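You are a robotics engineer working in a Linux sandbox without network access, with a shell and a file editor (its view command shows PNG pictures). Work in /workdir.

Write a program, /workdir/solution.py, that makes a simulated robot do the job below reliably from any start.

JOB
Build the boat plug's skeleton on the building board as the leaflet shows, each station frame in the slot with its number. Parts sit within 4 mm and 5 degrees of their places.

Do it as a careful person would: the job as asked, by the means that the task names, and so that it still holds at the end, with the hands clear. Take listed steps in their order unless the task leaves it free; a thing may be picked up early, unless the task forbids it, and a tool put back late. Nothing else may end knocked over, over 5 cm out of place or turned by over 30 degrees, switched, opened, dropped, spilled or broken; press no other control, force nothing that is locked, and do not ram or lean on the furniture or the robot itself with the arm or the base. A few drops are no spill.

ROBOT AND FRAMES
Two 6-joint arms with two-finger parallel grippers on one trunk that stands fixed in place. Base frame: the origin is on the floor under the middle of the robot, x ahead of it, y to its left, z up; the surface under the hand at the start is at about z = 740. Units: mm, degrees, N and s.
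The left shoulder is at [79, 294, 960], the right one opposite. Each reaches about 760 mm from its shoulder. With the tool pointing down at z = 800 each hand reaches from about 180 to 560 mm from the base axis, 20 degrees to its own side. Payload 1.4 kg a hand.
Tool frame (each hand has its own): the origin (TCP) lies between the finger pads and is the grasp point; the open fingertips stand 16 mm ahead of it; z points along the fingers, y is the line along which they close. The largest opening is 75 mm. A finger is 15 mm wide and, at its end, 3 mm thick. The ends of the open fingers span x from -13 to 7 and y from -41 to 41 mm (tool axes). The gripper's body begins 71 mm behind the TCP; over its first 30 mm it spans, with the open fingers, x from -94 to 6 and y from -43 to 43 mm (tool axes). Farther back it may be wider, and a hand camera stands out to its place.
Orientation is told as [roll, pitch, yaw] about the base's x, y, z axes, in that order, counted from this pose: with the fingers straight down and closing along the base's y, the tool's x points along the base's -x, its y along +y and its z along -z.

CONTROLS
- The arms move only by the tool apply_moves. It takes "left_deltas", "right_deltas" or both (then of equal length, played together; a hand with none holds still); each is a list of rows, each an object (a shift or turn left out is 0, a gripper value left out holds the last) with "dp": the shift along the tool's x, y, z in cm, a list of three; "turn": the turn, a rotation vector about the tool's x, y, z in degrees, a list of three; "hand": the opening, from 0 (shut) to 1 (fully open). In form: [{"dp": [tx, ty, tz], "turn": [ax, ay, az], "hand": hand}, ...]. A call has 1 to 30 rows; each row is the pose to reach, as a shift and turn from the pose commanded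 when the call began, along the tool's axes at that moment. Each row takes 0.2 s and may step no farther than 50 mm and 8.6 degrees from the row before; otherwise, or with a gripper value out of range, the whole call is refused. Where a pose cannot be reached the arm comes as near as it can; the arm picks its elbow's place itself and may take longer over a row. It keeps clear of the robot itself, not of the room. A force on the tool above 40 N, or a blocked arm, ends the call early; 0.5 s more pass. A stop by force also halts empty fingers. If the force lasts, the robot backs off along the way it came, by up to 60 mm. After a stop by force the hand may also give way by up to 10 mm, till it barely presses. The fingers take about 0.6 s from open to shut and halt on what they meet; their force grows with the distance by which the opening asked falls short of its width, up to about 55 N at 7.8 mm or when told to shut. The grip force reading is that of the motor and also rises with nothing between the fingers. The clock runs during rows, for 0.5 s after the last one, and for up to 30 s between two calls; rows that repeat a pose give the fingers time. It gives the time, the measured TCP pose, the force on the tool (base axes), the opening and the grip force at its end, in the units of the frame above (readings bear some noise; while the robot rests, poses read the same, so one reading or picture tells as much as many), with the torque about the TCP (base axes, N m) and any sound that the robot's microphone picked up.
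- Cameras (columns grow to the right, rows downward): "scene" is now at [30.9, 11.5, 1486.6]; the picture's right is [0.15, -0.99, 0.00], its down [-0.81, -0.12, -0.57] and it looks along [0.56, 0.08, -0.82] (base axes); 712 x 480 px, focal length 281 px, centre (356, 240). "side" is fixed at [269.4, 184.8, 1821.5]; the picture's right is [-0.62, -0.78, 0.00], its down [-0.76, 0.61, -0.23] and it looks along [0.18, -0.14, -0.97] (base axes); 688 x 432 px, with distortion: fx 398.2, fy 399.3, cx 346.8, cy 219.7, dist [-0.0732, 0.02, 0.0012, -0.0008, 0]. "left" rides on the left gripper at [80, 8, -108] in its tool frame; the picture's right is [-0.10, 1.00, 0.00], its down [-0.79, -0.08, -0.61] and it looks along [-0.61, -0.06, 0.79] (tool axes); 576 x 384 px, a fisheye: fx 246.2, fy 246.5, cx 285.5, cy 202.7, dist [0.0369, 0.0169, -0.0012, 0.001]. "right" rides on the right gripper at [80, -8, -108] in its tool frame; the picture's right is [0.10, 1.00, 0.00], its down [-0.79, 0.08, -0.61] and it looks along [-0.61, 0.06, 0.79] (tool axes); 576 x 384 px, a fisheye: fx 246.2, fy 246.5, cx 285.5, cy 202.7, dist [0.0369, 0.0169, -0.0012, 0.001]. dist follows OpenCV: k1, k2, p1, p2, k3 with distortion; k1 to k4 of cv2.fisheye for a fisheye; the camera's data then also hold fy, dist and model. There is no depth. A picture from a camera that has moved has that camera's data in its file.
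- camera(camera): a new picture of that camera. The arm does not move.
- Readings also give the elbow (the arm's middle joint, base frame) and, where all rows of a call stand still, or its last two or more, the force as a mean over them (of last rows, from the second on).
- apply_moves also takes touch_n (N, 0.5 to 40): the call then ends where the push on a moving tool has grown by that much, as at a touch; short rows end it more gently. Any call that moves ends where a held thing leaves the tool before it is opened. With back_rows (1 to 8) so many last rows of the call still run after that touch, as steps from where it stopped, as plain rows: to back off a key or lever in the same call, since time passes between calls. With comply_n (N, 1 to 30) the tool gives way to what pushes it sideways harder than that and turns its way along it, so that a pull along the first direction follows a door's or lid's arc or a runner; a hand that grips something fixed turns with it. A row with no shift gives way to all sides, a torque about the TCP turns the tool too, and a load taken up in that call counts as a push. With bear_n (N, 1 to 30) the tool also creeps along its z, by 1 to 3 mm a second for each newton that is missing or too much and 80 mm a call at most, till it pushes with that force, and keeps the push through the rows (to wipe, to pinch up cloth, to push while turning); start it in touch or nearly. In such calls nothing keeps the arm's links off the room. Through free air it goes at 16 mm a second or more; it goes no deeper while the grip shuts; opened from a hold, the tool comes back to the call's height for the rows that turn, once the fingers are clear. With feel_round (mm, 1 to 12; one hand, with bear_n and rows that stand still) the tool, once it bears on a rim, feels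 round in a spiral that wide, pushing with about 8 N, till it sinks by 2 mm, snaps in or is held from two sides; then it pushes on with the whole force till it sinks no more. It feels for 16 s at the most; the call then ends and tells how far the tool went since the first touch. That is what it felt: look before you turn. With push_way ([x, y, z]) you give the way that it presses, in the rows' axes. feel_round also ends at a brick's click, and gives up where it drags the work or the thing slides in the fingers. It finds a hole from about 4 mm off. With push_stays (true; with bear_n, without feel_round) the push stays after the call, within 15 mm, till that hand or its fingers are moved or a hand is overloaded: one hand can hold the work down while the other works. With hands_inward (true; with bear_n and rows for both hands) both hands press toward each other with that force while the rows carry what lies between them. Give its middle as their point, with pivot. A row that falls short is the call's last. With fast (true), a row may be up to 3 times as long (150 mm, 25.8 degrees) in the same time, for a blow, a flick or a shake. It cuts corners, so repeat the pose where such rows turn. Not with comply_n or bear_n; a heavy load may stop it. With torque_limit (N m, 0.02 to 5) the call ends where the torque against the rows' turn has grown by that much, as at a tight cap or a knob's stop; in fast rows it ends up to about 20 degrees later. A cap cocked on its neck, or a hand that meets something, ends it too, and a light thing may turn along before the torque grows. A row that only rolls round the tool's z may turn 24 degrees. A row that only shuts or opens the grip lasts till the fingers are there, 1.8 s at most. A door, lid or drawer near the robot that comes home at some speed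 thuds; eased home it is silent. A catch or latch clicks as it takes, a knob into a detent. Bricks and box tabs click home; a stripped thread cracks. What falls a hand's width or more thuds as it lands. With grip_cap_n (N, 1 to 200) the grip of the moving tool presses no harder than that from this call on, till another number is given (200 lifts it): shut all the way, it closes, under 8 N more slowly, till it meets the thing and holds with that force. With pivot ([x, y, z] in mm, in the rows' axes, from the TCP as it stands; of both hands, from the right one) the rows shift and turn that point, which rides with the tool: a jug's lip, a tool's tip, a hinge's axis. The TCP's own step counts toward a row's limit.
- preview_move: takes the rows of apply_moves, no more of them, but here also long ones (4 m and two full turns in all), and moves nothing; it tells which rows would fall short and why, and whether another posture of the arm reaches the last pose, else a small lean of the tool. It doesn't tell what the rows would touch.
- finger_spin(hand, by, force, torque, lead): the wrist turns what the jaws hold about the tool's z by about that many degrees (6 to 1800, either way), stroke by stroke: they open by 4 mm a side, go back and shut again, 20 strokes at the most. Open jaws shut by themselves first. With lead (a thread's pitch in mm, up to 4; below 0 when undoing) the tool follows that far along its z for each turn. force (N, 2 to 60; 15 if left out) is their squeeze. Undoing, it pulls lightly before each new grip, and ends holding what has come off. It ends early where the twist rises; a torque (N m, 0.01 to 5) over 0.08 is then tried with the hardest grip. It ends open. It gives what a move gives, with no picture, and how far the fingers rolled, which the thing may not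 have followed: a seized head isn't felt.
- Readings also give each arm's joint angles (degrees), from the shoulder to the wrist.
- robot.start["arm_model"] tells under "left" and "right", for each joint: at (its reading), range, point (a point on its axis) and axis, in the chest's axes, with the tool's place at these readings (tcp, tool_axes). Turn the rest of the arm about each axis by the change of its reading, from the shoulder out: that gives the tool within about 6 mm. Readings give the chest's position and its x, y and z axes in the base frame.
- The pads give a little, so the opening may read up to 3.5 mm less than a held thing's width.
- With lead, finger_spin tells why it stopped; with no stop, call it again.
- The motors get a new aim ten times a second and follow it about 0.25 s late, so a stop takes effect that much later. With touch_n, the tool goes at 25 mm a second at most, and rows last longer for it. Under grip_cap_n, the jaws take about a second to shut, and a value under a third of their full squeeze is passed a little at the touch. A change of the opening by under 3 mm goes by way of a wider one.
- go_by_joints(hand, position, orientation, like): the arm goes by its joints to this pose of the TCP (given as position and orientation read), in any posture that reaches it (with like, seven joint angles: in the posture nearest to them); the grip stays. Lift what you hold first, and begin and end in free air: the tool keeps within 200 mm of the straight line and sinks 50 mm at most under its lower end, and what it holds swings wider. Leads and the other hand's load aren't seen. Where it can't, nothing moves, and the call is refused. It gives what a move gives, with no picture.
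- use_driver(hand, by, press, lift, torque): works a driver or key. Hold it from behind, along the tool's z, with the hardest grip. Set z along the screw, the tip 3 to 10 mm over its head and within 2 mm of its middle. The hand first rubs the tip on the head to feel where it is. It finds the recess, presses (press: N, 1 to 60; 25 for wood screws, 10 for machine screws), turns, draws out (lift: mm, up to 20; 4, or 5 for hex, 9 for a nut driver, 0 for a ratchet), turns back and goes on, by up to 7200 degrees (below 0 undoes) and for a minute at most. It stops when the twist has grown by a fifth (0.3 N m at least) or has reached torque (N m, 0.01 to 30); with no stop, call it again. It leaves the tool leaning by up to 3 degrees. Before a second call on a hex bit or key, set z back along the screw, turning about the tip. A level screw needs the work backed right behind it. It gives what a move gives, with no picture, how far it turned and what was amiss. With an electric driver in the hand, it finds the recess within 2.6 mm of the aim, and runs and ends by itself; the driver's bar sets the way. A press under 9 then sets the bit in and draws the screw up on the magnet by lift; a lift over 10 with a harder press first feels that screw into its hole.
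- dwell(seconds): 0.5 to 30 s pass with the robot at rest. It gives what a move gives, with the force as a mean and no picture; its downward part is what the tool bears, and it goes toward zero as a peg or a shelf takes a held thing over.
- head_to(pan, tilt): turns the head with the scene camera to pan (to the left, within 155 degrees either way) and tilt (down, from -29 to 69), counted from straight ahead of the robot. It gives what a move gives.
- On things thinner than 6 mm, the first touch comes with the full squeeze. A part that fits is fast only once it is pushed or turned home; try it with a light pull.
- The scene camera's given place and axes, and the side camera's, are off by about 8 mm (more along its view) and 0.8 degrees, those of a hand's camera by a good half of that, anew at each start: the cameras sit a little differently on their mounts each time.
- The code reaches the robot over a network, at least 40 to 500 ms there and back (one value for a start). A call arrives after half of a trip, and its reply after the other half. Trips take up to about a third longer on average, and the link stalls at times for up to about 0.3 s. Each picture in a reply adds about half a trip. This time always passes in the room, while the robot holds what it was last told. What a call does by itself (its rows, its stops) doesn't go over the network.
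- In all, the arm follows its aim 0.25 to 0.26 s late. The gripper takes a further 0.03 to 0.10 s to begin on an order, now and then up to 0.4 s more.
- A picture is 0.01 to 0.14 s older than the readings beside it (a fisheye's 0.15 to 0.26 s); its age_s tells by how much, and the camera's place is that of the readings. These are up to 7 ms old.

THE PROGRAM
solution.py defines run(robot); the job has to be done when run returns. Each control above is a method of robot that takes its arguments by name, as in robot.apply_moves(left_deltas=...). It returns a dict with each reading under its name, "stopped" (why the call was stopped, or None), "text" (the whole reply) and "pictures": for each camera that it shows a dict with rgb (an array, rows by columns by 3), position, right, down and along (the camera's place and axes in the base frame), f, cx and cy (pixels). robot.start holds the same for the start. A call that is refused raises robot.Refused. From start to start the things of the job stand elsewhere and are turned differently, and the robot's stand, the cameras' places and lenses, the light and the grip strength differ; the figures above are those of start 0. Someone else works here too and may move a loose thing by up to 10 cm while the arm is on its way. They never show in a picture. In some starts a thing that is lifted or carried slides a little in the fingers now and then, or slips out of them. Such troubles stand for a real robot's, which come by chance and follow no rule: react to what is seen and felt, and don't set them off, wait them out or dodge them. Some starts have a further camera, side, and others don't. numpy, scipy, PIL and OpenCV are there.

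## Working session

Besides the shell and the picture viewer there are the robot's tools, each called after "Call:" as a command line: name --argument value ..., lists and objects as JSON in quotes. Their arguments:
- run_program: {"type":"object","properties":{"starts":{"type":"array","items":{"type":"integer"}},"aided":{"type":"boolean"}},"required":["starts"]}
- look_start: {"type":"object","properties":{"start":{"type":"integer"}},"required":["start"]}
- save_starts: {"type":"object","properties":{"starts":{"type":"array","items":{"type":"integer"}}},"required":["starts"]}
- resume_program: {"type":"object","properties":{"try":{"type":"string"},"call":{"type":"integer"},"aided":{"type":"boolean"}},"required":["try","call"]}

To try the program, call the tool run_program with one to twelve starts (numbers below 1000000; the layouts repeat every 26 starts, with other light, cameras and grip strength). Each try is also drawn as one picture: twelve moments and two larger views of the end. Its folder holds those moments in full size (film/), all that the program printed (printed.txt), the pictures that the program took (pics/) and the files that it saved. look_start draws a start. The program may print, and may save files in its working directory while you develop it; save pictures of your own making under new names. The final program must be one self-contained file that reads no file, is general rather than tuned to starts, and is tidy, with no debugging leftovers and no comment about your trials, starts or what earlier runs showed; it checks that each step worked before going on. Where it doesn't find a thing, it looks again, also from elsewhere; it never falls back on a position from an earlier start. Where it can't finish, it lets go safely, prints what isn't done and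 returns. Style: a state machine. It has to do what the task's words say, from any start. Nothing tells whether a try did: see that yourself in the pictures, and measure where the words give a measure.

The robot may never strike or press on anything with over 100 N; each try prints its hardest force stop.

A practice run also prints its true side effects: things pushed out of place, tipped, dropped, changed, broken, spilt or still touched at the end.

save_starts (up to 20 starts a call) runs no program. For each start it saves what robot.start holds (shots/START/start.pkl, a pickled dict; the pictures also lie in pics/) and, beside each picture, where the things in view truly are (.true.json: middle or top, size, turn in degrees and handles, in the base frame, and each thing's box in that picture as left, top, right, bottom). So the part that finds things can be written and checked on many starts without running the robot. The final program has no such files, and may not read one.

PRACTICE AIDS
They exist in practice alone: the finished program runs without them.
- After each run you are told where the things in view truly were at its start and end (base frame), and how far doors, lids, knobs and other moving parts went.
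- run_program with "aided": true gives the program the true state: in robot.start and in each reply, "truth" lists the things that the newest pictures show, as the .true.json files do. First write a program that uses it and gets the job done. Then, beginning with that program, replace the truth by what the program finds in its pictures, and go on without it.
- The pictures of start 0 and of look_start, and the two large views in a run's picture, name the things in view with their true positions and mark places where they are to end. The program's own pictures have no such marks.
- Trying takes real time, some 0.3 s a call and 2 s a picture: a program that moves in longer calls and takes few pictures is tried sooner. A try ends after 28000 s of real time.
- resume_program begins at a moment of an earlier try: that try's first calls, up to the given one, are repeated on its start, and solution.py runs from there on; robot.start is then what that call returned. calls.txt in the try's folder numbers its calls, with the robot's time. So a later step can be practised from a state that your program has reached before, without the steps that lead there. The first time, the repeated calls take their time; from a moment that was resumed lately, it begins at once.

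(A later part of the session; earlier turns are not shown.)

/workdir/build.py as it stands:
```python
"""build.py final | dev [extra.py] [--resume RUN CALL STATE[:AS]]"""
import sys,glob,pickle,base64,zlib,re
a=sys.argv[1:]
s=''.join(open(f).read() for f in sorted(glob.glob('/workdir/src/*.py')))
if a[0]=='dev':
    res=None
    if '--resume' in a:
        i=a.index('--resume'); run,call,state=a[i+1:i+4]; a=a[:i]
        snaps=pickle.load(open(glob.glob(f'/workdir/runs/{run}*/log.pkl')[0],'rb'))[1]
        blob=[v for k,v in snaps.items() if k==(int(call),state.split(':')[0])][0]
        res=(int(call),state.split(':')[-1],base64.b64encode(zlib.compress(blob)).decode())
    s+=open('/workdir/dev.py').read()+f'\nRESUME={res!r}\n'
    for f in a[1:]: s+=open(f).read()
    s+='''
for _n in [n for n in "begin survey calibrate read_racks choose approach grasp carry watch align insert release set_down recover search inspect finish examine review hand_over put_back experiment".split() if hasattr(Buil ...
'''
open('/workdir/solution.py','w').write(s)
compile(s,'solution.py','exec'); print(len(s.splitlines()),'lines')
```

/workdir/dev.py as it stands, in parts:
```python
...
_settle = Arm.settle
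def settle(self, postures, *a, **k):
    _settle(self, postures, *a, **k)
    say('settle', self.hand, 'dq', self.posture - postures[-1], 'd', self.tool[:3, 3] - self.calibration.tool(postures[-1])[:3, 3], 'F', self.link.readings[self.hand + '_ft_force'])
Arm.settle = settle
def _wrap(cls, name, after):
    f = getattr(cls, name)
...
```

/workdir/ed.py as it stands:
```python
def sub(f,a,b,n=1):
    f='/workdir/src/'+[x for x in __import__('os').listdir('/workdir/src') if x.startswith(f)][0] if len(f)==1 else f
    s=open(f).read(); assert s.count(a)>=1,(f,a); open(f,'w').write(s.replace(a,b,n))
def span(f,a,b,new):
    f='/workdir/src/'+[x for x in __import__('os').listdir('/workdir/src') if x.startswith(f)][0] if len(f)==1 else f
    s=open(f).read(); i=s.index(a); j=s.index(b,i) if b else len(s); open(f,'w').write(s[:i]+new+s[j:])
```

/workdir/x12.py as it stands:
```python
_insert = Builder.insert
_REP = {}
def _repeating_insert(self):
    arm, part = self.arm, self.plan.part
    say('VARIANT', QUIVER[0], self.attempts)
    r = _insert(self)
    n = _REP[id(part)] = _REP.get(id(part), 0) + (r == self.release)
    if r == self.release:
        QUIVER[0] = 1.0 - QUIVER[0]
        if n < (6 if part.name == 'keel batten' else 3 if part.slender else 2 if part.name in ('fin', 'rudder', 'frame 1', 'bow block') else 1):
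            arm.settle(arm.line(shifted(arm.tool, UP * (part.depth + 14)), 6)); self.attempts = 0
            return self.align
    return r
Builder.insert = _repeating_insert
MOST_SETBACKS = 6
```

Call:
run_program --starts '[1,3,7,14,15,16,19,20,21,22,9,10]' --aided true

```text
start 1: the program crashed; ended at 103 s after 54 calls; force stops 0; side effects: hull bow is still touched; picture: runs/026_start1/film.png
truly, at the start (base frame, mm): first station frame middle [540.0, -345.0, 782.0], turned -90.0 degrees; second station frame middle [540.0, 295.0, 786.0], turned -90.0 degrees; third station frame middle [540.0, -395.0, 789.0], turned -90.0 degrees; fourth station frame middle [540.0, 395.0, 789.0], turned -90.0 degrees; fifth station frame middle [540.0, -295.0, 788.0], turned -90.0 degrees; sixth station frame middle [540.0, 345.0, 784.0], turned -90.0 degrees; stern block middle [322.0, 215.0, 773.0], turned 75.0 degrees; bow block middle [312.0, -419.0, 773.0], turned -26.0 degrees; curved stringer middle [369.0, 0.0, 747.0], turned -90.0 degrees; curved stringer middle [308.0, -2.0, 747.0], turned -91.0 degrees; keel fin middle [417.0, -362.0, 767.0], turned -56.0 degrees; rudder middle [762.0, 334.0, 761.0], turned 30.0 degrees; keel batten middle [424.0, 22.0, 760.0], turned -91.0 degrees
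truly, at the end (base frame, mm): first station frame middle [540.0, -345.0, 782.0], turned -90.0 degrees; second station frame middle [540.0, 295.0, 786.0], turned -90.0 degrees; third station frame middle [540.0, -395.0, 789.0], turned -90.0 degrees; fourth station frame middle [540.0, 395.0, 789.0], turned -90.0 degrees; fifth station frame middle [540.0, -295.0, 788.0], turned -90.0 degrees; sixth station frame middle [540.0, 345.0, 784.0], turned -90.0 degrees; stern block middle [322.0, 215.0, 773.0], turned 75.0 degrees; bow block middle [541.0, -193.0, 814.0], turned -89.0 degrees; curved stringer middle [369.0, 0.0, 747.0], turned -90.0 degrees; curved stringer middle [308.0, -2.0, 747.0], turned -91.0 degrees; keel fin middle [417.0, -362.0, 767.0], turned -56.0 degrees; rudder middle [762.0, 334.0, 761.0], turned 30.0 degrees; keel batten middle [424.0, 22.0, 760.0], turned -91.0 degrees; leaflet middle [803.0, -92.0, 873.0], turned -99.0 degrees; foam offcut middle [870.0, -490.0, 765.0], turned -82.0 degrees
[54] calls 54 pics 16 real 160
Traceback (most recent call last):
  File "solution.py", line 2525, in run
    b.run(getattr(b, RESUME[1]) if RESUME else b.begin)
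    ~~~~~^^^^^^^^^^^^^^^^^^^^^^^^^^^^^^^^^^^^^^^^^^^^^^
  File "solution.py", line 1996, in run
    state = state()
  File "solution.py", line 2514, in w
    return f(self)
  File "solution.py", line 2286, in align
    if arm.settle(arm.line(shifted(goal, UP * (part.depth + 3)) @ arm.hold)) < 3:
       ^^^^^^^^^^^^^^^^^^^^^^^^^^^^^^^^^^^^^^^^^^^^^^^^^^^^^^^^^^^^^^^^^^^^^^^^^
TypeError: '<' not supported between instances of 'NoneType' and 'int'

start 3: the program crashed; ended at 115 s after 61 calls; force stops 0; side effects: hull bow is still touched; picture: runs/026_start3/film.png
truly, at the start (base frame, mm): first station frame middle [440.0, -345.0, 782.0], turned -90.0 degrees; second station frame middle [440.0, 295.0, 786.0], turned -90.0 degrees; third station frame middle [440.0, -395.0, 789.0], turned -90.0 degrees; fourth station frame middle [440.0, 395.0, 789.0], turned -90.0 degrees; fifth station frame middle [440.0, -295.0, 788.0], turned -90.0 degrees; sixth station frame middle [440.0, 345.0, 784.0], turned -90.0 degrees; stern block middle [279.0, 439.0, 773.0], turned 83.0 degrees; bow block middle [218.0, -337.0, 773.0], turned -169.0 degrees; curved stringer middle [282.0, -3.0, 747.0], turned -92.0 degrees; curved stringer middle [203.0, -24.0, 747.0], turned -89.0 degrees; keel fin middle [312.0, -415.0, 767.0], turned -70.0 degrees; rudder middle [203.0, 176.0, 761.0], turned -154.0 degrees; keel batten middle [333.0, -52.0, 760.0], turned -91.0 degrees; leaflet middle [657.0, 46.0, 873.0], turned -85.0 degrees
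truly, at the end (base frame, mm): first station frame middle [440.0, -345.0, 782.0], turned -90.0 degrees; second station frame middle [440.0, 295.0, 786.0], turned -90.0 degrees; third station frame middle [440.0, -395.0, 789.0], turned -90.0 degrees; fourth station frame middle [440.0, 395.0, 789.0], turned -90.0 degrees; fifth station frame middle [440.0, -295.0, 788.0], turned -90.0 degrees; sixth station frame middle [440.0, 345.0, 784.0], turned -90.0 degrees; stern block middle [279.0, 439.0, 773.0], turned 83.0 degrees; bow block middle [440.0, -195.0, 810.0], turned -90.0 degrees; curved stringer middle [282.0, -3.0, 747.0], turned -92.0 degrees; curved stringer middle [203.0, -24.0, 747.0], turned -89.0 degrees; keel fin middle [312.0, -415.0, 767.0], turned -70.0 degrees; rudder middle [203.0, 176.0, 761.0], turned -154.0 degrees; keel batten middle [333.0, -52.0, 760.0], turned -91.0 degrees; leaflet middle [657.0, 46.0, 873.0], turned -85.0 degrees; foam offcut middle [770.0, -490.0, 765.0], turned -82.0 degrees
[61] calls 61 pics 17 real 180
Traceback (most recent call last):
  File "solution.py", line 2525, in run
    b.run(getattr(b, RESUME[1]) if RESUME else b.begin)
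    ~~~~~^^^^^^^^^^^^^^^^^^^^^^^^^^^^^^^^^^^^^^^^^^^^^^
  File "solution.py", line 1996, in run
    state = state()
  File "solution.py", line 2514, in w
    return f(self)
  File "solution.py", line 2286, in align
    if arm.settle(arm.line(shifted(goal, UP * (part.depth + 3)) @ arm.hold)) < 3:
       ^^^^^^^^^^^^^^^^^^^^^^^^^^^^^^^^^^^^^^^^^^^^^^^^^^^^^^^^^^^^^^^^^^^^^^^^^
TypeError: '<' not supported between instances of 'NoneType' and 'int'

start 7: the program crashed; ended at 111 s after 51 calls; force stops 0; side effects: hull bow is still touched; picture: runs/026_start7/film.png
truly, at the start (base frame, mm): first station frame middle [490.0, -345.0, 782.0], turned -90.0 degrees; second station frame middle [490.0, 295.0, 786.0], turned -90.0 degrees; third station frame middle [490.0, -395.0, 789.0], turned -90.0 degrees; fourth station frame middle [490.0, 395.0, 789.0], turned -90.0 degrees; fifth station frame middle [490.0, -295.0, 788.0], turned -90.0 degrees; sixth station frame middle [490.0, 345.0, 784.0], turned -90.0 degrees; stern block middle [584.0, 214.0, 773.0], turned -7.0 degrees; bow block middle [359.0, -248.0, 773.0], turned -36.0 degrees; curved stringer middle [321.0, 2.0, 747.0], turned -90.0 degrees; curved stringer middle [267.0, -83.0, 747.0], turned -89.0 degrees; keel fin middle [342.0, -348.0, 767.0], turned -84.0 degrees; rudder middle [348.0, 316.0, 761.0], turned -160.0 degrees; keel batten middle [380.0, 17.0, 760.0], turned 93.0 degrees
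truly, at the end (base frame, mm): first station frame middle [490.0, -345.0, 782.0], turned -90.0 degrees; second station frame middle [490.0, 295.0, 786.0], turned -90.0 degrees; third station frame middle [490.0, -395.0, 789.0], turned -90.0 degrees; fourth station frame middle [490.0, 395.0, 789.0], turned -90.0 degrees; fifth station frame middle [490.0, -295.0, 788.0], turned -90.0 degrees; sixth station frame middle [490.0, 345.0, 784.0], turned -90.0 degrees; stern block middle [584.0, 214.0, 773.0], turned -7.0 degrees; bow block middle [489.0, -194.0, 812.0], turned -90.0 degrees; curved stringer middle [321.0, 2.0, 747.0], turned -90.0 degrees; curved stringer middle [267.0, -83.0, 747.0], turned -89.0 degrees; keel fin middle [342.0, -348.0, 767.0], turned -84.0 degrees; rudder middle [348.0, 316.0, 761.0], turned -160.0 degrees; keel batten middle [380.0, 17.0, 760.0], turned 93.0 degrees; leaflet middle [751.0, -91.0, 873.0], turned -85.0 degrees; foam offcut middle [820.0, -490.0, 765.0], turned -82.0 degrees
[51] calls 51 pics 15 real 172
Traceback (most recent call last):
  File "solution.py", line 2525, in run
    b.run(getattr(b, RESUME[1]) if RESUME else b.begin)
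    ~~~~~^^^^^^^^^^^^^^^^^^^^^^^^^^^^^^^^^^^^^^^^^^^^^^
  File "solution.py", line 1996, in run
    state = state()
  File "solution.py", line 2514, in w
    return f(self)
  File "solution.py", line 2286, in align
    if arm.settle(arm.line(shifted(goal, UP * (part.depth + 3)) @ arm.hold)) < 3:
       ^^^^^^^^^^^^^^^^^^^^^^^^^^^^^^^^^^^^^^^^^^^^^^^^^^^^^^^^^^^^^^^^^^^^^^^^^
TypeError: '<' not supported between instances of 'NoneType' and 'int'

start 14: the program crashed; ended at 96 s after 49 calls; force stops 0; side effects: hull bow is still touched; picture: runs/026_start14/film.png
truly, at the start (base frame, mm): first station frame middle [540.0, -445.0, 782.0], turned -90.0 degrees; second station frame middle [540.0, 195.0, 786.0], turned -90.0 degrees; third station frame middle [540.0, -495.0, 789.0], turned -90.0 degrees; fourth station frame middle [540.0, 295.0, 789.0], turned -90.0 degrees; fifth station frame middle [540.0, -395.0, 788.0], turned -90.0 degrees; sixth station frame middle [540.0, 245.0, 784.0], turned -90.0 degrees; stern block middle [386.0, 300.0, 773.0], turned -76.0 degrees; bow block middle [323.0, -446.0, 773.0], turned -69.0 degrees; curved stringer middle [386.0, -89.0, 747.0], turned -88.0 degrees; curved stringer middle [305.0, -69.0, 747.0], turned -93.0 degrees; keel fin middle [356.0, -346.0, 767.0], turned -117.0 degrees; rudder middle [412.0, 230.0, 761.0], turned -122.0 degrees; keel batten middle [440.0, -74.0, 760.0], turned -91.0 degrees
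truly, at the end (base frame, mm): first station frame middle [540.0, -445.0, 782.0], turned -90.0 degrees; second station frame middle [540.0, 195.0, 786.0], turned -90.0 degrees; third station frame middle [540.0, -495.0, 789.0], turned -90.0 degrees; fourth station frame middle [540.0, 295.0, 789.0], turned -90.0 degrees; fifth station frame middle [540.0, -395.0, 788.0], turned -90.0 degrees; sixth station frame middle [540.0, 245.0, 784.0], turned -90.0 degrees; stern block middle [386.0, 300.0, 773.0], turned -76.0 degrees; bow block middle [541.0, -293.0, 811.0], turned -90.0 degrees; curved stringer middle [386.0, -89.0, 747.0], turned -88.0 degrees; curved stringer middle [305.0, -69.0, 747.0], turned -93.0 degrees; keel fin middle [356.0, -346.0, 767.0], turned -117.0 degrees; rudder middle [412.0, 230.0, 761.0], turned -122.0 degrees; keel batten middle [440.0, -74.0, 760.0], turned -91.0 degrees; leaflet middle [790.0, -91.0, 873.0], turned -104.0 degrees; foam offcut middle [870.0, -590.0, 765.0], turned -82.0 degrees
[49] calls 49 pics 14 real 153
Traceback (most recent call last):
  File "solution.py", line 2525, in run
    b.run(getattr(b, RESUME[1]) if RESUME else b.begin)
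    ~~~~~^^^^^^^^^^^^^^^^^^^^^^^^^^^^^^^^^^^^^^^^^^^^^^
  File "solution.py", line 1996, in run
    state = state()
  File "solution.py", line 2514, in w
    return f(self)
  File "solution.py", line 2286, in align
    if arm.settle(arm.line(shifted(goal, UP * (part.depth + 3)) @ arm.hold)) < 3:
       ^^^^^^^^^^^^^^^^^^^^^^^^^^^^^^^^^^^^^^^^^^^^^^^^^^^^^^^^^^^^^^^^^^^^^^^^^
TypeError: '<' not supported between instances of 'NoneType' and 'int'

start 15: the program crashed; ended at 158 s after 68 calls; force stops 0; side effects: hull bow is still touched; picture: runs/026_start15/film.png
truly, at the start (base frame, mm): first station frame middle [540.0, -395.0, 782.0], turned -90.0 degrees; second station frame middle [540.0, 245.0, 786.0], turned -90.0 degrees; third station frame middle [540.0, -445.0, 789.0], turned -90.0 degrees; fourth station frame middle [540.0, 345.0, 789.0], turned -90.0 degrees; fifth station frame middle [540.0, -345.0, 788.0], turned -90.0 degrees; sixth station frame middle [540.0, 295.0, 784.0], turned -90.0 degrees; stern block middle [381.0, 211.0, 773.0], turned 74.0 degrees; bow block middle [347.0, -309.0, 773.0], turned 139.0 degrees; curved stringer middle [369.0, -50.0, 747.0], turned -90.0 degrees; curved stringer middle [313.0, -60.0, 747.0], turned -93.0 degrees; keel fin middle [371.0, -436.0, 767.0], turned -79.0 degrees; rudder middle [369.0, 366.0, 761.0], turned 145.0 degrees; keel batten middle [418.0, -64.0, 760.0], turned -88.0 degrees
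truly, at the end (base frame, mm): first station frame middle [540.0, -395.0, 782.0], turned -90.0 degrees; second station frame middle [540.0, 245.0, 786.0], turned -90.0 degrees; third station frame middle [540.0, -445.0, 789.0], turned -90.0 degrees; fourth station frame middle [540.0, 345.0, 789.0], turned -90.0 degrees; fifth station frame middle [540.0, -345.0, 788.0], turned -90.0 degrees; sixth station frame middle [540.0, 295.0, 784.0], turned -90.0 degrees; stern block middle [381.0, 211.0, 773.0], turned 74.0 degrees; bow block middle [540.0, -245.0, 810.0], turned -90.0 degrees; curved stringer middle [369.0, -50.0, 747.0], turned -90.0 degrees; curved stringer middle [313.0, -60.0, 747.0], turned -93.0 degrees; keel fin middle [371.0, -436.0, 767.0], turned -79.0 degrees; rudder middle [369.0, 366.0, 761.0], turned 145.0 degrees; keel batten middle [418.0, -64.0, 760.0], turned -88.0 degrees; leaflet middle [824.0, -45.0, 873.0], turned -79.0 degrees; foam offcut middle [870.0, -540.0, 765.0], turned -82.0 degrees
[68] calls 68 pics 19 real 226
Traceback (most recent call last):
  File "solution.py", line 2525, in run
    b.run(getattr(b, RESUME[1]) if RESUME else b.begin)
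    ~~~~~^^^^^^^^^^^^^^^^^^^^^^^^^^^^^^^^^^^^^^^^^^^^^^
  File "solution.py", line 1996, in run
    state = state()
  File "solution.py", line 2514, in w
    return f(self)
  File "solution.py", line 2286, in align
    if arm.settle(arm.line(shifted(goal, UP * (part.depth + 3)) @ arm.hold)) < 3:
       ^^^^^^^^^^^^^^^^^^^^^^^^^^^^^^^^^^^^^^^^^^^^^^^^^^^^^^^^^^^^^^^^^^^^^^^^^
TypeError: '<' not supported between instances of 'NoneType' and 'int'

start 16: the program crashed; ended at 98 s after 51 calls; force stops 0; side effects: hull bow is still touched; picture: runs/026_start16/film.png
truly, at the start (base frame, mm): first station frame middle [490.0, -345.0, 782.0], turned -90.0 degrees; second station frame middle [490.0, 295.0, 786.0], turned -90.0 degrees; third station frame middle [490.0, -395.0, 789.0], turned -90.0 degrees; fourth station frame middle [490.0, 395.0, 789.0], turned -90.0 degrees; fifth station frame middle [490.0, -295.0, 788.0], turned -90.0 degrees; sixth station frame middle [490.0, 345.0, 784.0], turned -90.0 degrees; stern block middle [452.0, 490.0, 773.0], turned 69.0 degrees; bow block middle [265.0, -214.0, 773.0], turned -177.0 degrees; curved stringer middle [332.0, -28.0, 747.0], turned -91.0 degrees; curved stringer middle [270.0, 51.0, 747.0], turned 91.0 degrees; keel fin middle [348.0, -387.0, 767.0], turned -121.0 degrees; rudder middle [547.0, 486.0, 761.0], turned -45.0 degrees; keel batten middle [376.0, 34.0, 760.0], turned -90.0 degrees; leaflet middle [719.0, 105.0, 873.0], turned -84.0 degrees
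truly, at the end (base frame, mm): first station frame middle [490.0, -345.0, 782.0], turned -90.0 degrees; second station frame middle [490.0, 295.0, 786.0], turned -90.0 degrees; third station frame middle [490.0, -395.0, 789.0], turned -90.0 degrees; fourth station frame middle [490.0, 395.0, 789.0], turned -90.0 degrees; fifth station frame middle [490.0, -295.0, 788.0], turned -90.0 degrees; sixth station frame middle [490.0, 345.0, 784.0], turned -90.0 degrees; stern block middle [452.0, 490.0, 773.0], turned 69.0 degrees; bow block middle [491.0, -193.0, 812.0], turned -90.0 degrees; curved stringer middle [332.0, -28.0, 747.0], turned -91.0 degrees; curved stringer middle [270.0, 51.0, 747.0], turned 91.0 degrees; keel fin middle [348.0, -387.0, 767.0], turned -121.0 degrees; rudder middle [547.0, 486.0, 761.0], turned -45.0 degrees; keel batten middle [376.0, 34.0, 760.0], turned -90.0 degrees; leaflet middle [719.0, 105.0, 873.0], turned -84.0 degrees; foam offcut middle [820.0, -490.0, 765.0], turned -82.0 degrees
[51] calls 51 pics 15 real 152
Traceback (most recent call last):
  File "solution.py", line 2525, in run
    b.run(getattr(b, RESUME[1]) if RESUME else b.begin)
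    ~~~~~^^^^^^^^^^^^^^^^^^^^^^^^^^^^^^^^^^^^^^^^^^^^^^
  File "solution.py", line 1996, in run
    state = state()
  File "solution.py", line 2514, in w
    return f(self)
  File "solution.py", line 2286, in align
    if arm.settle(arm.line(shifted(goal, UP * (part.depth + 3)) @ arm.hold)) < 3:
       ^^^^^^^^^^^^^^^^^^^^^^^^^^^^^^^^^^^^^^^^^^^^^^^^^^^^^^^^^^^^^^^^^^^^^^^^^
TypeError: '<' not supported between instances of 'NoneType' and 'int'

start 19: the program crashed; ended at 93 s after 48 calls; force stops 0; side effects: hull bow is still touched; picture: runs/026_start19/film.png
truly, at the start (base frame, mm): first station frame middle [490.0, -295.0, 782.0], turned -90.0 degrees; second station frame middle [490.0, 345.0, 786.0], turned -90.0 degrees; third station frame middle [490.0, -345.0, 789.0], turned -90.0 degrees; fourth station frame middle [490.0, 445.0, 789.0], turned -90.0 degrees; fifth station frame middle [490.0, -245.0, 788.0], turned -90.0 degrees; sixth station frame middle [490.0, 395.0, 784.0], turned -90.0 degrees; stern block middle [353.0, 541.0, 773.0], turned 71.0 degrees; bow block middle [320.0, -203.0, 773.0], turned 5.0 degrees; curved stringer middle [319.0, 50.0, 747.0], turned -90.0 degrees; curved stringer middle [260.0, 49.0, 747.0], turned -94.0 degrees; keel fin middle [364.0, -365.0, 767.0], turned -116.0 degrees; rudder middle [294.0, 388.0, 761.0], turned -18.0 degrees; keel batten middle [374.0, 90.0, 760.0], turned -94.0 degrees
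truly, at the end (base frame, mm): first station frame middle [490.0, -295.0, 782.0], turned -90.0 degrees; second station frame middle [490.0, 345.0, 786.0], turned -90.0 degrees; third station frame middle [490.0, -345.0, 789.0], turned -90.0 degrees; fourth station frame middle [490.0, 445.0, 789.0], turned -90.0 degrees; fifth station frame middle [490.0, -245.0, 788.0], turned -90.0 degrees; sixth station frame middle [490.0, 395.0, 784.0], turned -90.0 degrees; stern block middle [353.0, 541.0, 773.0], turned 71.0 degrees; bow block middle [487.0, -144.0, 809.0], turned -90.0 degrees; curved stringer middle [319.0, 50.0, 747.0], turned -90.0 degrees; curved stringer middle [260.0, 49.0, 747.0], turned -94.0 degrees; keel fin middle [364.0, -365.0, 767.0], turned -116.0 degrees; rudder middle [294.0, 388.0, 761.0], turned -18.0 degrees; keel batten middle [374.0, 90.0, 760.0], turned -94.0 degrees; leaflet middle [745.0, -61.0, 873.0], turned -105.0 degrees; foam offcut middle [820.0, -440.0, 765.0], turned -82.0 degrees
[48] calls 48 pics 14 real 129
Traceback (most recent call last):
  File "solution.py", line 2525, in run
    b.run(getattr(b, RESUME[1]) if RESUME else b.begin)
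    ~~~~~^^^^^^^^^^^^^^^^^^^^^^^^^^^^^^^^^^^^^^^^^^^^^^
  File "solution.py", line 1996, in run
    state = state()
  File "solution.py", line 2514, in w
    return f(self)
  File "solution.py", line 2286, in align
    if arm.settle(arm.line(shifted(goal, UP * (part.depth + 3)) @ arm.hold)) < 3:
       ^^^^^^^^^^^^^^^^^^^^^^^^^^^^^^^^^^^^^^^^^^^^^^^^^^^^^^^^^^^^^^^^^^^^^^^^^
TypeError: '<' not supported between instances of 'NoneType' and 'int'

start 20: the program crashed; ended at 127 s after 65 calls; force stops 0; side effects: hull bow is still touched; picture: runs/026_start20/film.png
truly, at the start (base frame, mm): first station frame middle [490.0, -295.0, 782.0], turned -90.0 degrees; second station frame middle [490.0, 345.0, 786.0], turned -90.0 degrees; third station frame middle [490.0, -345.0, 789.0], turned -90.0 degrees; fourth station frame middle [490.0, 445.0, 789.0], turned -90.0 degrees; fifth station frame middle [490.0, -245.0, 788.0], turned -90.0 degrees; sixth station frame middle [490.0, 395.0, 784.0], turned -90.0 degrees; stern block middle [315.0, 367.0, 773.0], turned 113.0 degrees; bow block middle [346.0, -168.0, 773.0], turned 82.0 degrees; curved stringer middle [319.0, 50.0, 747.0], turned -90.0 degrees; curved stringer middle [254.0, 74.0, 747.0], turned -90.0 degrees; keel fin middle [285.0, -263.0, 767.0], turned -122.0 degrees; rudder middle [578.0, 537.0, 761.0], turned -115.0 degrees; keel batten middle [378.0, 82.0, 760.0], turned -94.0 degrees
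truly, at the end (base frame, mm): first station frame middle [490.0, -295.0, 782.0], turned -90.0 degrees; second station frame middle [490.0, 345.0, 786.0], turned -90.0 degrees; third station frame middle [490.0, -345.0, 789.0], turned -90.0 degrees; fourth station frame middle [490.0, 445.0, 789.0], turned -90.0 degrees; fifth station frame middle [490.0, -245.0, 788.0], turned -90.0 degrees; sixth station frame middle [490.0, 395.0, 784.0], turned -90.0 degrees; stern block middle [315.0, 367.0, 773.0], turned 113.0 degrees; bow block middle [489.0, -145.0, 809.0], turned -90.0 degrees; curved stringer middle [319.0, 50.0, 747.0], turned -90.0 degrees; curved stringer middle [254.0, 74.0, 747.0], turned -90.0 degrees; keel fin middle [285.0, -263.0, 767.0], turned -122.0 degrees; rudder middle [578.0, 537.0, 761.0], turned -115.0 degrees; keel batten middle [378.0, 82.0, 760.0], turned -94.0 degrees; leaflet middle [753.0, 9.0, 873.0], turned -79.0 degrees; foam offcut middle [820.0, -440.0, 765.0], turned -82.0 degrees
[65] calls 65 pics 18 real 182
Traceback (most recent call last):
  File "solution.py", line 2525, in run
    b.run(getattr(b, RESUME[1]) if RESUME else b.begin)
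    ~~~~~^^^^^^^^^^^^^^^^^^^^^^^^^^^^^^^^^^^^^^^^^^^^^^
  File "solution.py", line 1996, in run
    state = state()
  File "solution.py", line 2514, in w
    return f(self)
  File "solution.py", line 2286, in align
    if arm.settle(arm.line(shifted(goal, UP * (part.depth + 3)) @ arm.hold)) < 3:
       ^^^^^^^^^^^^^^^^^^^^^^^^^^^^^^^^^^^^^^^^^^^^^^^^^^^^^^^^^^^^^^^^^^^^^^^^^
TypeError: '<' not supported between instances of 'NoneType' and 'int'

start 21: the program crashed; ended at 103 s after 51 calls; force stops 0; side effects: hull bow is still touched; picture: runs/026_start21/film.png
truly, at the start (base frame, mm): first station frame middle [540.0, -345.0, 782.0], turned -90.0 degrees; second station frame middle [540.0, 295.0, 786.0], turned -90.0 degrees; third station frame middle [540.0, -395.0, 789.0], turned -90.0 degrees; fourth station frame middle [540.0, 395.0, 789.0], turned -90.0 degrees; fifth station frame middle [540.0, -295.0, 788.0], turned -90.0 degrees; sixth station frame middle [540.0, 345.0, 784.0], turned -90.0 degrees; stern block middle [396.0, 257.0, 773.0], turned 32.0 degrees; bow block middle [351.0, -235.0, 773.0], turned -31.0 degrees; curved stringer middle [384.0, -1.0, 747.0], turned -91.0 degrees; curved stringer middle [320.0, -8.0, 747.0], turned -91.0 degrees; keel fin middle [418.0, -380.0, 767.0], turned -108.0 degrees; rudder middle [450.0, 457.0, 761.0], turned 121.0 degrees; keel batten middle [433.0, -6.0, 760.0], turned -89.0 degrees
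truly, at the end (base frame, mm): first station frame middle [540.0, -345.0, 782.0], turned -90.0 degrees; second station frame middle [540.0, 295.0, 786.0], turned -90.0 degrees; third station frame middle [540.0, -395.0, 789.0], turned -90.0 degrees; fourth station frame middle [540.0, 395.0, 789.0], turned -90.0 degrees; fifth station frame middle [540.0, -295.0, 788.0], turned -90.0 degrees; sixth station frame middle [540.0, 345.0, 784.0], turned -90.0 degrees; stern block middle [396.0, 257.0, 773.0], turned 32.0 degrees; bow block middle [539.0, -195.0, 809.0], turned -90.0 degrees; curved stringer middle [384.0, -1.0, 747.0], turned -91.0 degrees; curved stringer middle [320.0, -8.0, 747.0], turned -91.0 degrees; keel fin middle [418.0, -380.0, 767.0], turned -108.0 degrees; rudder middle [450.0, 457.0, 761.0], turned 121.0 degrees; keel batten middle [433.0, -6.0, 760.0], turned -89.0 degrees; leaflet middle [826.0, 92.0, 873.0], turned -98.0 degrees; foam offcut middle [870.0, -490.0, 765.0], turned -82.0 degrees
[51] calls 51 pics 15 real 140
Traceback (most recent call last):
  File "solution.py", line 2525, in run
    b.run(getattr(b, RESUME[1]) if RESUME else b.begin)
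    ~~~~~^^^^^^^^^^^^^^^^^^^^^^^^^^^^^^^^^^^^^^^^^^^^^^
  File "solution.py", line 1996, in run
    state = state()
  File "solution.py", line 2514, in w
    return f(self)
  File "solution.py", line 2286, in align
    if arm.settle(arm.line(shifted(goal, UP * (part.depth + 3)) @ arm.hold)) < 3:
       ^^^^^^^^^^^^^^^^^^^^^^^^^^^^^^^^^^^^^^^^^^^^^^^^^^^^^^^^^^^^^^^^^^^^^^^^^
TypeError: '<' not supported between instances of 'NoneType' and 'int'

start 22: the program crashed; ended at 107 s after 50 calls; force stops 0; side effects: hull bow is still touched; picture: runs/026_start22/film.png
truly, at the start (base frame, mm): first station frame middle [540.0, -345.0, 782.0], turned -90.0 degrees; second station frame middle [540.0, 295.0, 786.0], turned -90.0 degrees; third station frame middle [540.0, -395.0, 789.0], turned -90.0 degrees; fourth station frame middle [540.0, 395.0, 789.0], turned -90.0 degrees; fifth station frame middle [540.0, -295.0, 788.0], turned -90.0 degrees; sixth station frame middle [540.0, 345.0, 784.0], turned -90.0 degrees; stern block middle [376.0, 464.0, 773.0], turned 82.0 degrees; bow block middle [347.0, -255.0, 773.0], turned -91.0 degrees; curved stringer middle [369.0, 0.0, 747.0], turned -90.0 degrees; curved stringer middle [311.0, 84.0, 747.0], turned -92.0 degrees; keel fin middle [432.0, -370.0, 767.0], turned -90.0 degrees; rudder middle [351.0, 344.0, 761.0], turned -66.0 degrees; keel batten middle [424.0, -63.0, 760.0], turned -93.0 degrees
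truly, at the end (base frame, mm): first station frame middle [540.0, -345.0, 782.0], turned -90.0 degrees; second station frame middle [540.0, 295.0, 786.0], turned -90.0 degrees; third station frame middle [540.0, -395.0, 789.0], turned -90.0 degrees; fourth station frame middle [540.0, 395.0, 789.0], turned -90.0 degrees; fifth station frame middle [540.0, -295.0, 788.0], turned -90.0 degrees; sixth station frame middle [540.0, 345.0, 784.0], turned -90.0 degrees; stern block middle [376.0, 464.0, 773.0], turned 82.0 degrees; bow block middle [538.0, -194.0, 809.0], turned -90.0 degrees; curved stringer middle [369.0, 0.0, 747.0], turned -90.0 degrees; curved stringer middle [311.0, 84.0, 747.0], turned -92.0 degrees; keel fin middle [432.0, -370.0, 767.0], turned -90.0 degrees; rudder middle [351.0, 344.0, 761.0], turned -66.0 degrees; keel batten middle [424.0, -63.0, 760.0], turned -93.0 degrees; leaflet middle [774.0, -36.0, 873.0], turned -98.0 degrees
[50] calls 50 pics 15 real 160
Traceback (most recent call last):
  File "solution.py", line 2525, in run
    b.run(getattr(b, RESUME[1]) if RESUME else b.begin)
    ~~~~~^^^^^^^^^^^^^^^^^^^^^^^^^^^^^^^^^^^^^^^^^^^^^^
  File "solution.py", line 1996, in run
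    state = state()
  File "solution.py", line 2514, in w
    return f(self)
  File "solution.py", line 2286, in align
    if arm.settle(arm.line(shifted(goal, UP * (part.depth + 3)) @ arm.hold)) < 3:
       ^^^^^^^^^^^^^^^^^^^^^^^^^^^^^^^^^^^^^^^^^^^^^^^^^^^^^^^^^^^^^^^^^^^^^^^^^
TypeError: '<' not supported between instances of 'NoneType' and 'int'

start 9: the program crashed; ended at 100 s after 53 calls; force stops 0; side effects: hull bow is still touched; picture: runs/026_start9/film.png
truly, at the start (base frame, mm): first station frame middle [540.0, -345.0, 782.0], turned -90.0 degrees; second station frame middle [540.0, 295.0, 786.0], turned -90.0 degrees; third station frame middle [540.0, -395.0, 789.0], turned -90.0 degrees; fourth station frame middle [540.0, 395.0, 789.0], turned -90.0 degrees; fifth station frame middle [540.0, -295.0, 788.0], turned -90.0 degrees; sixth station frame middle [540.0, 345.0, 784.0], turned -90.0 degrees; stern block middle [364.0, 447.0, 773.0], turned -117.0 degrees; bow block middle [295.0, -337.0, 773.0], turned -157.0 degrees; curved stringer middle [369.0, 0.0, 747.0], turned -90.0 degrees; curved stringer middle [322.0, 0.0, 747.0], turned -90.0 degrees; keel fin middle [424.0, -306.0, 767.0], turned -70.0 degrees; rudder middle [442.0, 352.0, 761.0], turned -163.0 degrees; keel batten middle [429.0, -62.0, 760.0], turned -94.0 degrees
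truly, at the end (base frame, mm): first station frame middle [540.0, -345.0, 782.0], turned -90.0 degrees; second station frame middle [540.0, 295.0, 786.0], turned -90.0 degrees; third station frame middle [540.0, -395.0, 789.0], turned -90.0 degrees; fourth station frame middle [540.0, 395.0, 789.0], turned -90.0 degrees; fifth station frame middle [540.0, -295.0, 788.0], turned -90.0 degrees; sixth station frame middle [540.0, 345.0, 784.0], turned -90.0 degrees; stern block middle [364.0, 447.0, 773.0], turned -117.0 degrees; bow block middle [540.0, -193.0, 813.0], turned -89.0 degrees; curved stringer middle [369.0, 0.0, 747.0], turned -90.0 degrees; curved stringer middle [322.0, 0.0, 747.0], turned -90.0 degrees; keel fin middle [424.0, -306.0, 767.0], turned -70.0 degrees; rudder middle [442.0, 352.0, 761.0], turned -163.0 degrees; keel batten middle [429.0, -62.0, 760.0], turned -94.0 degrees; leaflet middle [768.0, -95.0, 873.0], turned -91.0 degrees; foam offcut middle [870.0, -490.0, 765.0], turned -82.0 degrees
[53] calls 53 pics 16 real 158
Traceback (most recent call last):
  File "solution.py", line 2525, in run
    b.run(getattr(b, RESUME[1]) if RESUME else b.begin)
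    ~~~~~^^^^^^^^^^^^^^^^^^^^^^^^^^^^^^^^^^^^^^^^^^^^^^
  File "solution.py", line 1996, in run
    state = state()
  File "solution.py", line 2514, in w
    return f(self)
  File "solution.py", line 2286, in align
    if arm.settle(arm.line(shifted(goal, UP * (part.depth + 3)) @ arm.hold)) < 3:
       ^^^^^^^^^^^^^^^^^^^^^^^^^^^^^^^^^^^^^^^^^^^^^^^^^^^^^^^^^^^^^^^^^^^^^^^^^
TypeError: '<' not supported between instances of 'NoneType' and 'int'

start 10: the program crashed; ended at 94 s after 51 calls; force stops 0; side effects: hull bow is still touched; picture: runs/026_start10/film.png
truly, at the start (base frame, mm): first station frame middle [540.0, -395.0, 782.0], turned -90.0 degrees; second station frame middle [540.0, 245.0, 786.0], turned -90.0 degrees; third station frame middle [540.0, -445.0, 789.0], turned -90.0 degrees; fourth station frame middle [540.0, 345.0, 789.0], turned -90.0 degrees; fifth station frame middle [540.0, -345.0, 788.0], turned -90.0 degrees; sixth station frame middle [540.0, 295.0, 784.0], turned -90.0 degrees; stern block middle [435.0, 436.0, 773.0], turned 102.0 degrees; bow block middle [382.0, -298.0, 773.0], turned -104.0 degrees; curved stringer middle [357.0, -46.0, 747.0], turned -91.0 degrees; curved stringer middle [286.0, -223.0, 747.0], turned 91.0 degrees; keel fin middle [351.0, -414.0, 767.0], turned -75.0 degrees; rudder middle [284.0, 285.0, 761.0], turned -95.0 degrees; keel batten middle [423.0, -26.0, 760.0], turned -94.0 degrees
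truly, at the end (base frame, mm): first station frame middle [540.0, -395.0, 782.0], turned -90.0 degrees; second station frame middle [540.0, 245.0, 786.0], turned -90.0 degrees; third station frame middle [540.0, -445.0, 789.0], turned -90.0 degrees; fourth station frame middle [540.0, 345.0, 789.0], turned -90.0 degrees; fifth station frame middle [540.0, -345.0, 788.0], turned -90.0 degrees; sixth station frame middle [540.0, 295.0, 784.0], turned -90.0 degrees; stern block middle [435.0, 436.0, 773.0], turned 102.0 degrees; bow block middle [538.0, -244.0, 811.0], turned -90.0 degrees; curved stringer middle [357.0, -46.0, 747.0], turned -91.0 degrees; curved stringer middle [286.0, -223.0, 747.0], turned 91.0 degrees; keel fin middle [351.0, -414.0, 767.0], turned -75.0 degrees; rudder middle [284.0, 285.0, 761.0], turned -95.0 degrees; keel batten middle [423.0, -26.0, 760.0], turned -94.0 degrees; leaflet middle [781.0, -10.0, 873.0], turned -96.0 degrees
[51] calls 51 pics 16 real 135
Traceback (most recent call last):
  File "solution.py", line 2525, in run
    b.run(getattr(b, RESUME[1]) if RESUME else b.begin)
    ~~~~~^^^^^^^^^^^^^^^^^^^^^^^^^^^^^^^^^^^^^^^^^^^^^^
  File "solution.py", line 1996, in run
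    state = state()
  File "solution.py", line 2514, in w
    return f(self)
  File "solution.py", line 2286, in align
    if arm.settle(arm.line(shifted(goal, UP * (part.depth + 3)) @ arm.hold)) < 3:
       ^^^^^^^^^^^^^^^^^^^^^^^^^^^^^^^^^^^^^^^^^^^^^^^^^^^^^^^^^^^^^^^^^^^^^^^^^
TypeError: '<' not supported between instances of 'NoneType' and 'int'
```

```bash
cd /workdir && python3 - <<'E'
from ed import *
sub('dev.py','    _settle(self, postures, *a, **k)\n','    r = _settle(self, postures, *a, **k)\n')
sub('dev.py',"self.link.readings[self.hand + '_ft_force'])\nArm.settle","self.link.readings[self.hand + '_ft_force'])\n    return r\nArm.settle")
E
python3 build.py dev x12.py; grep -E "plan rudder|FINAL rudder|Setback|built|Not in" runs/019_start1/dev.txt | cut -c1-160
```

```text
2550 lines
Setback: the frame 5 cannot be carried there as it is held.
    plan rudder left 27.0 final [758 319 772][-21 -48  46] [551 150 855][  1 -50 -90]
    >>>> FINAL rudder [-0.07 -0.81 -0.21  0.07 -0.09  0.32]
The skeleton is built.
```

Call:
run_program --starts '[1,20]' --aided true

```text
start 1: the program ran to its end; ended at 1394 s after 710 calls; force stops 2, the hardest at 40 N; side effects: none; picture: runs/027_start1/film.png
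truly, at the start (base frame, mm): first station frame middle [540.0, -345.0, 782.0], turned -90.0 degrees; second station frame middle [540.0, 295.0, 786.0], turned -90.0 degrees; third station frame middle [540.0, -395.0, 789.0], turned -90.0 degrees; fourth station frame middle [540.0, 395.0, 789.0], turned -90.0 degrees; fifth station frame middle [540.0, -295.0, 788.0], turned -90.0 degrees; sixth station frame middle [540.0, 345.0, 784.0], turned -90.0 degrees; stern block middle [322.0, 215.0, 773.0], turned 75.0 degrees; bow block middle [312.0, -419.0, 773.0], turned -26.0 degrees; curved stringer middle [369.0, 0.0, 747.0], turned -90.0 degrees; curved stringer middle [308.0, -2.0, 747.0], turned -91.0 degrees; keel fin middle [417.0, -362.0, 767.0], turned -56.0 degrees; rudder middle [762.0, 334.0, 761.0], turned 30.0 degrees; keel batten middle [424.0, 22.0, 760.0], turned -91.0 degrees
truly, at the end (base frame, mm): first station frame middle [540.0, 135.0, 791.0], turned -90.0 degrees; second station frame middle [540.0, 81.0, 795.0], turned -90.0 degrees; third station frame middle [540.0, 27.0, 798.0], turned -90.0 degrees; fourth station frame middle [540.0, -27.0, 798.0], turned -90.0 degrees; fifth station frame middle [540.0, -81.0, 797.0], turned -90.0 degrees; sixth station frame middle [540.0, -135.0, 793.0], turned -90.0 degrees; stern block middle [540.0, 183.0, 792.0], turned -90.0 degrees; bow block middle [540.0, -193.0, 792.0], turned -90.0 degrees; curved stringer middle [497.0, 2.0, 806.0], turned 93.0 degrees; curved stringer middle [582.0, 0.0, 806.0], turned -93.0 degrees; keel fin middle [541.0, -3.0, 866.0], turned -90.0 degrees; rudder middle [541.0, 145.0, 846.0], turned -90.0 degrees; keel batten middle [541.0, 2.0, 831.0],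 turned -90.0 degrees
[198] Setback: stopped in row 3 (right hand): the held thing left the tool.
[249] Setback: stopped in row 1 (right hand): the force on the tool passed its limit at 40 N (the readings are from after the stop).
[266] Setback: stopped in row 1 (right hand): the force on the tool passed its limit at 40 N (the readings are from after the stop).
[710] The skeleton is built.
[710] calls 710 pics 230 real 1952

start 20: the program ran to its end; ended at 1090 s after 585 calls; force stops 0; side effects: none; picture: runs/027_start20/film.png
truly, at the start (base frame, mm): first station frame middle [490.0, -295.0, 782.0], turned -90.0 degrees; second station frame middle [490.0, 345.0, 786.0], turned -90.0 degrees; third station frame middle [490.0, -345.0, 789.0], turned -90.0 degrees; fourth station frame middle [490.0, 445.0, 789.0], turned -90.0 degrees; fifth station frame middle [490.0, -245.0, 788.0], turned -90.0 degrees; sixth station frame middle [490.0, 395.0, 784.0], turned -90.0 degrees; stern block middle [315.0, 367.0, 773.0], turned 113.0 degrees; bow block middle [346.0, -168.0, 773.0], turned 82.0 degrees; curved stringer middle [319.0, 50.0, 747.0], turned -90.0 degrees; curved stringer middle [254.0, 74.0, 747.0], turned -90.0 degrees; keel fin middle [285.0, -263.0, 767.0], turned -122.0 degrees; rudder middle [578.0, 537.0, 761.0], turned -115.0 degrees; keel batten middle [378.0, 82.0, 760.0], turned -94.0 degrees
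truly, at the end (base frame, mm): first station frame middle [490.0, 185.0, 791.0], turned -90.0 degrees; second station frame middle [490.0, 131.0, 795.0], turned -90.0 degrees; third station frame middle [490.0, 77.0, 798.0], turned -90.0 degrees; fourth station frame middle [490.0, 23.0, 798.0], turned -90.0 degrees; fifth station frame middle [490.0, -31.0, 797.0], turned -90.0 degrees; sixth station frame middle [490.0, -85.0, 793.0], turned -90.0 degrees; stern block middle [490.0, 233.0, 792.0], turned -90.0 degrees; bow block middle [490.0, -143.0, 791.0], turned -90.0 degrees; curved stringer middle [532.0, 50.0, 806.0], turned -93.0 degrees; curved stringer middle [447.0, 49.0, 806.0], turned 93.0 degrees; keel fin middle [489.0, 47.0, 866.0], turned -90.0 degrees; rudder middle [490.0, 195.0, 846.0], turned -90.0 degrees; keel batten middle [490.0, 52.0, 831.0], turned -90.0 degrees
[585] The skeleton is built.
[585] calls 585 pics 202 real 1602
```

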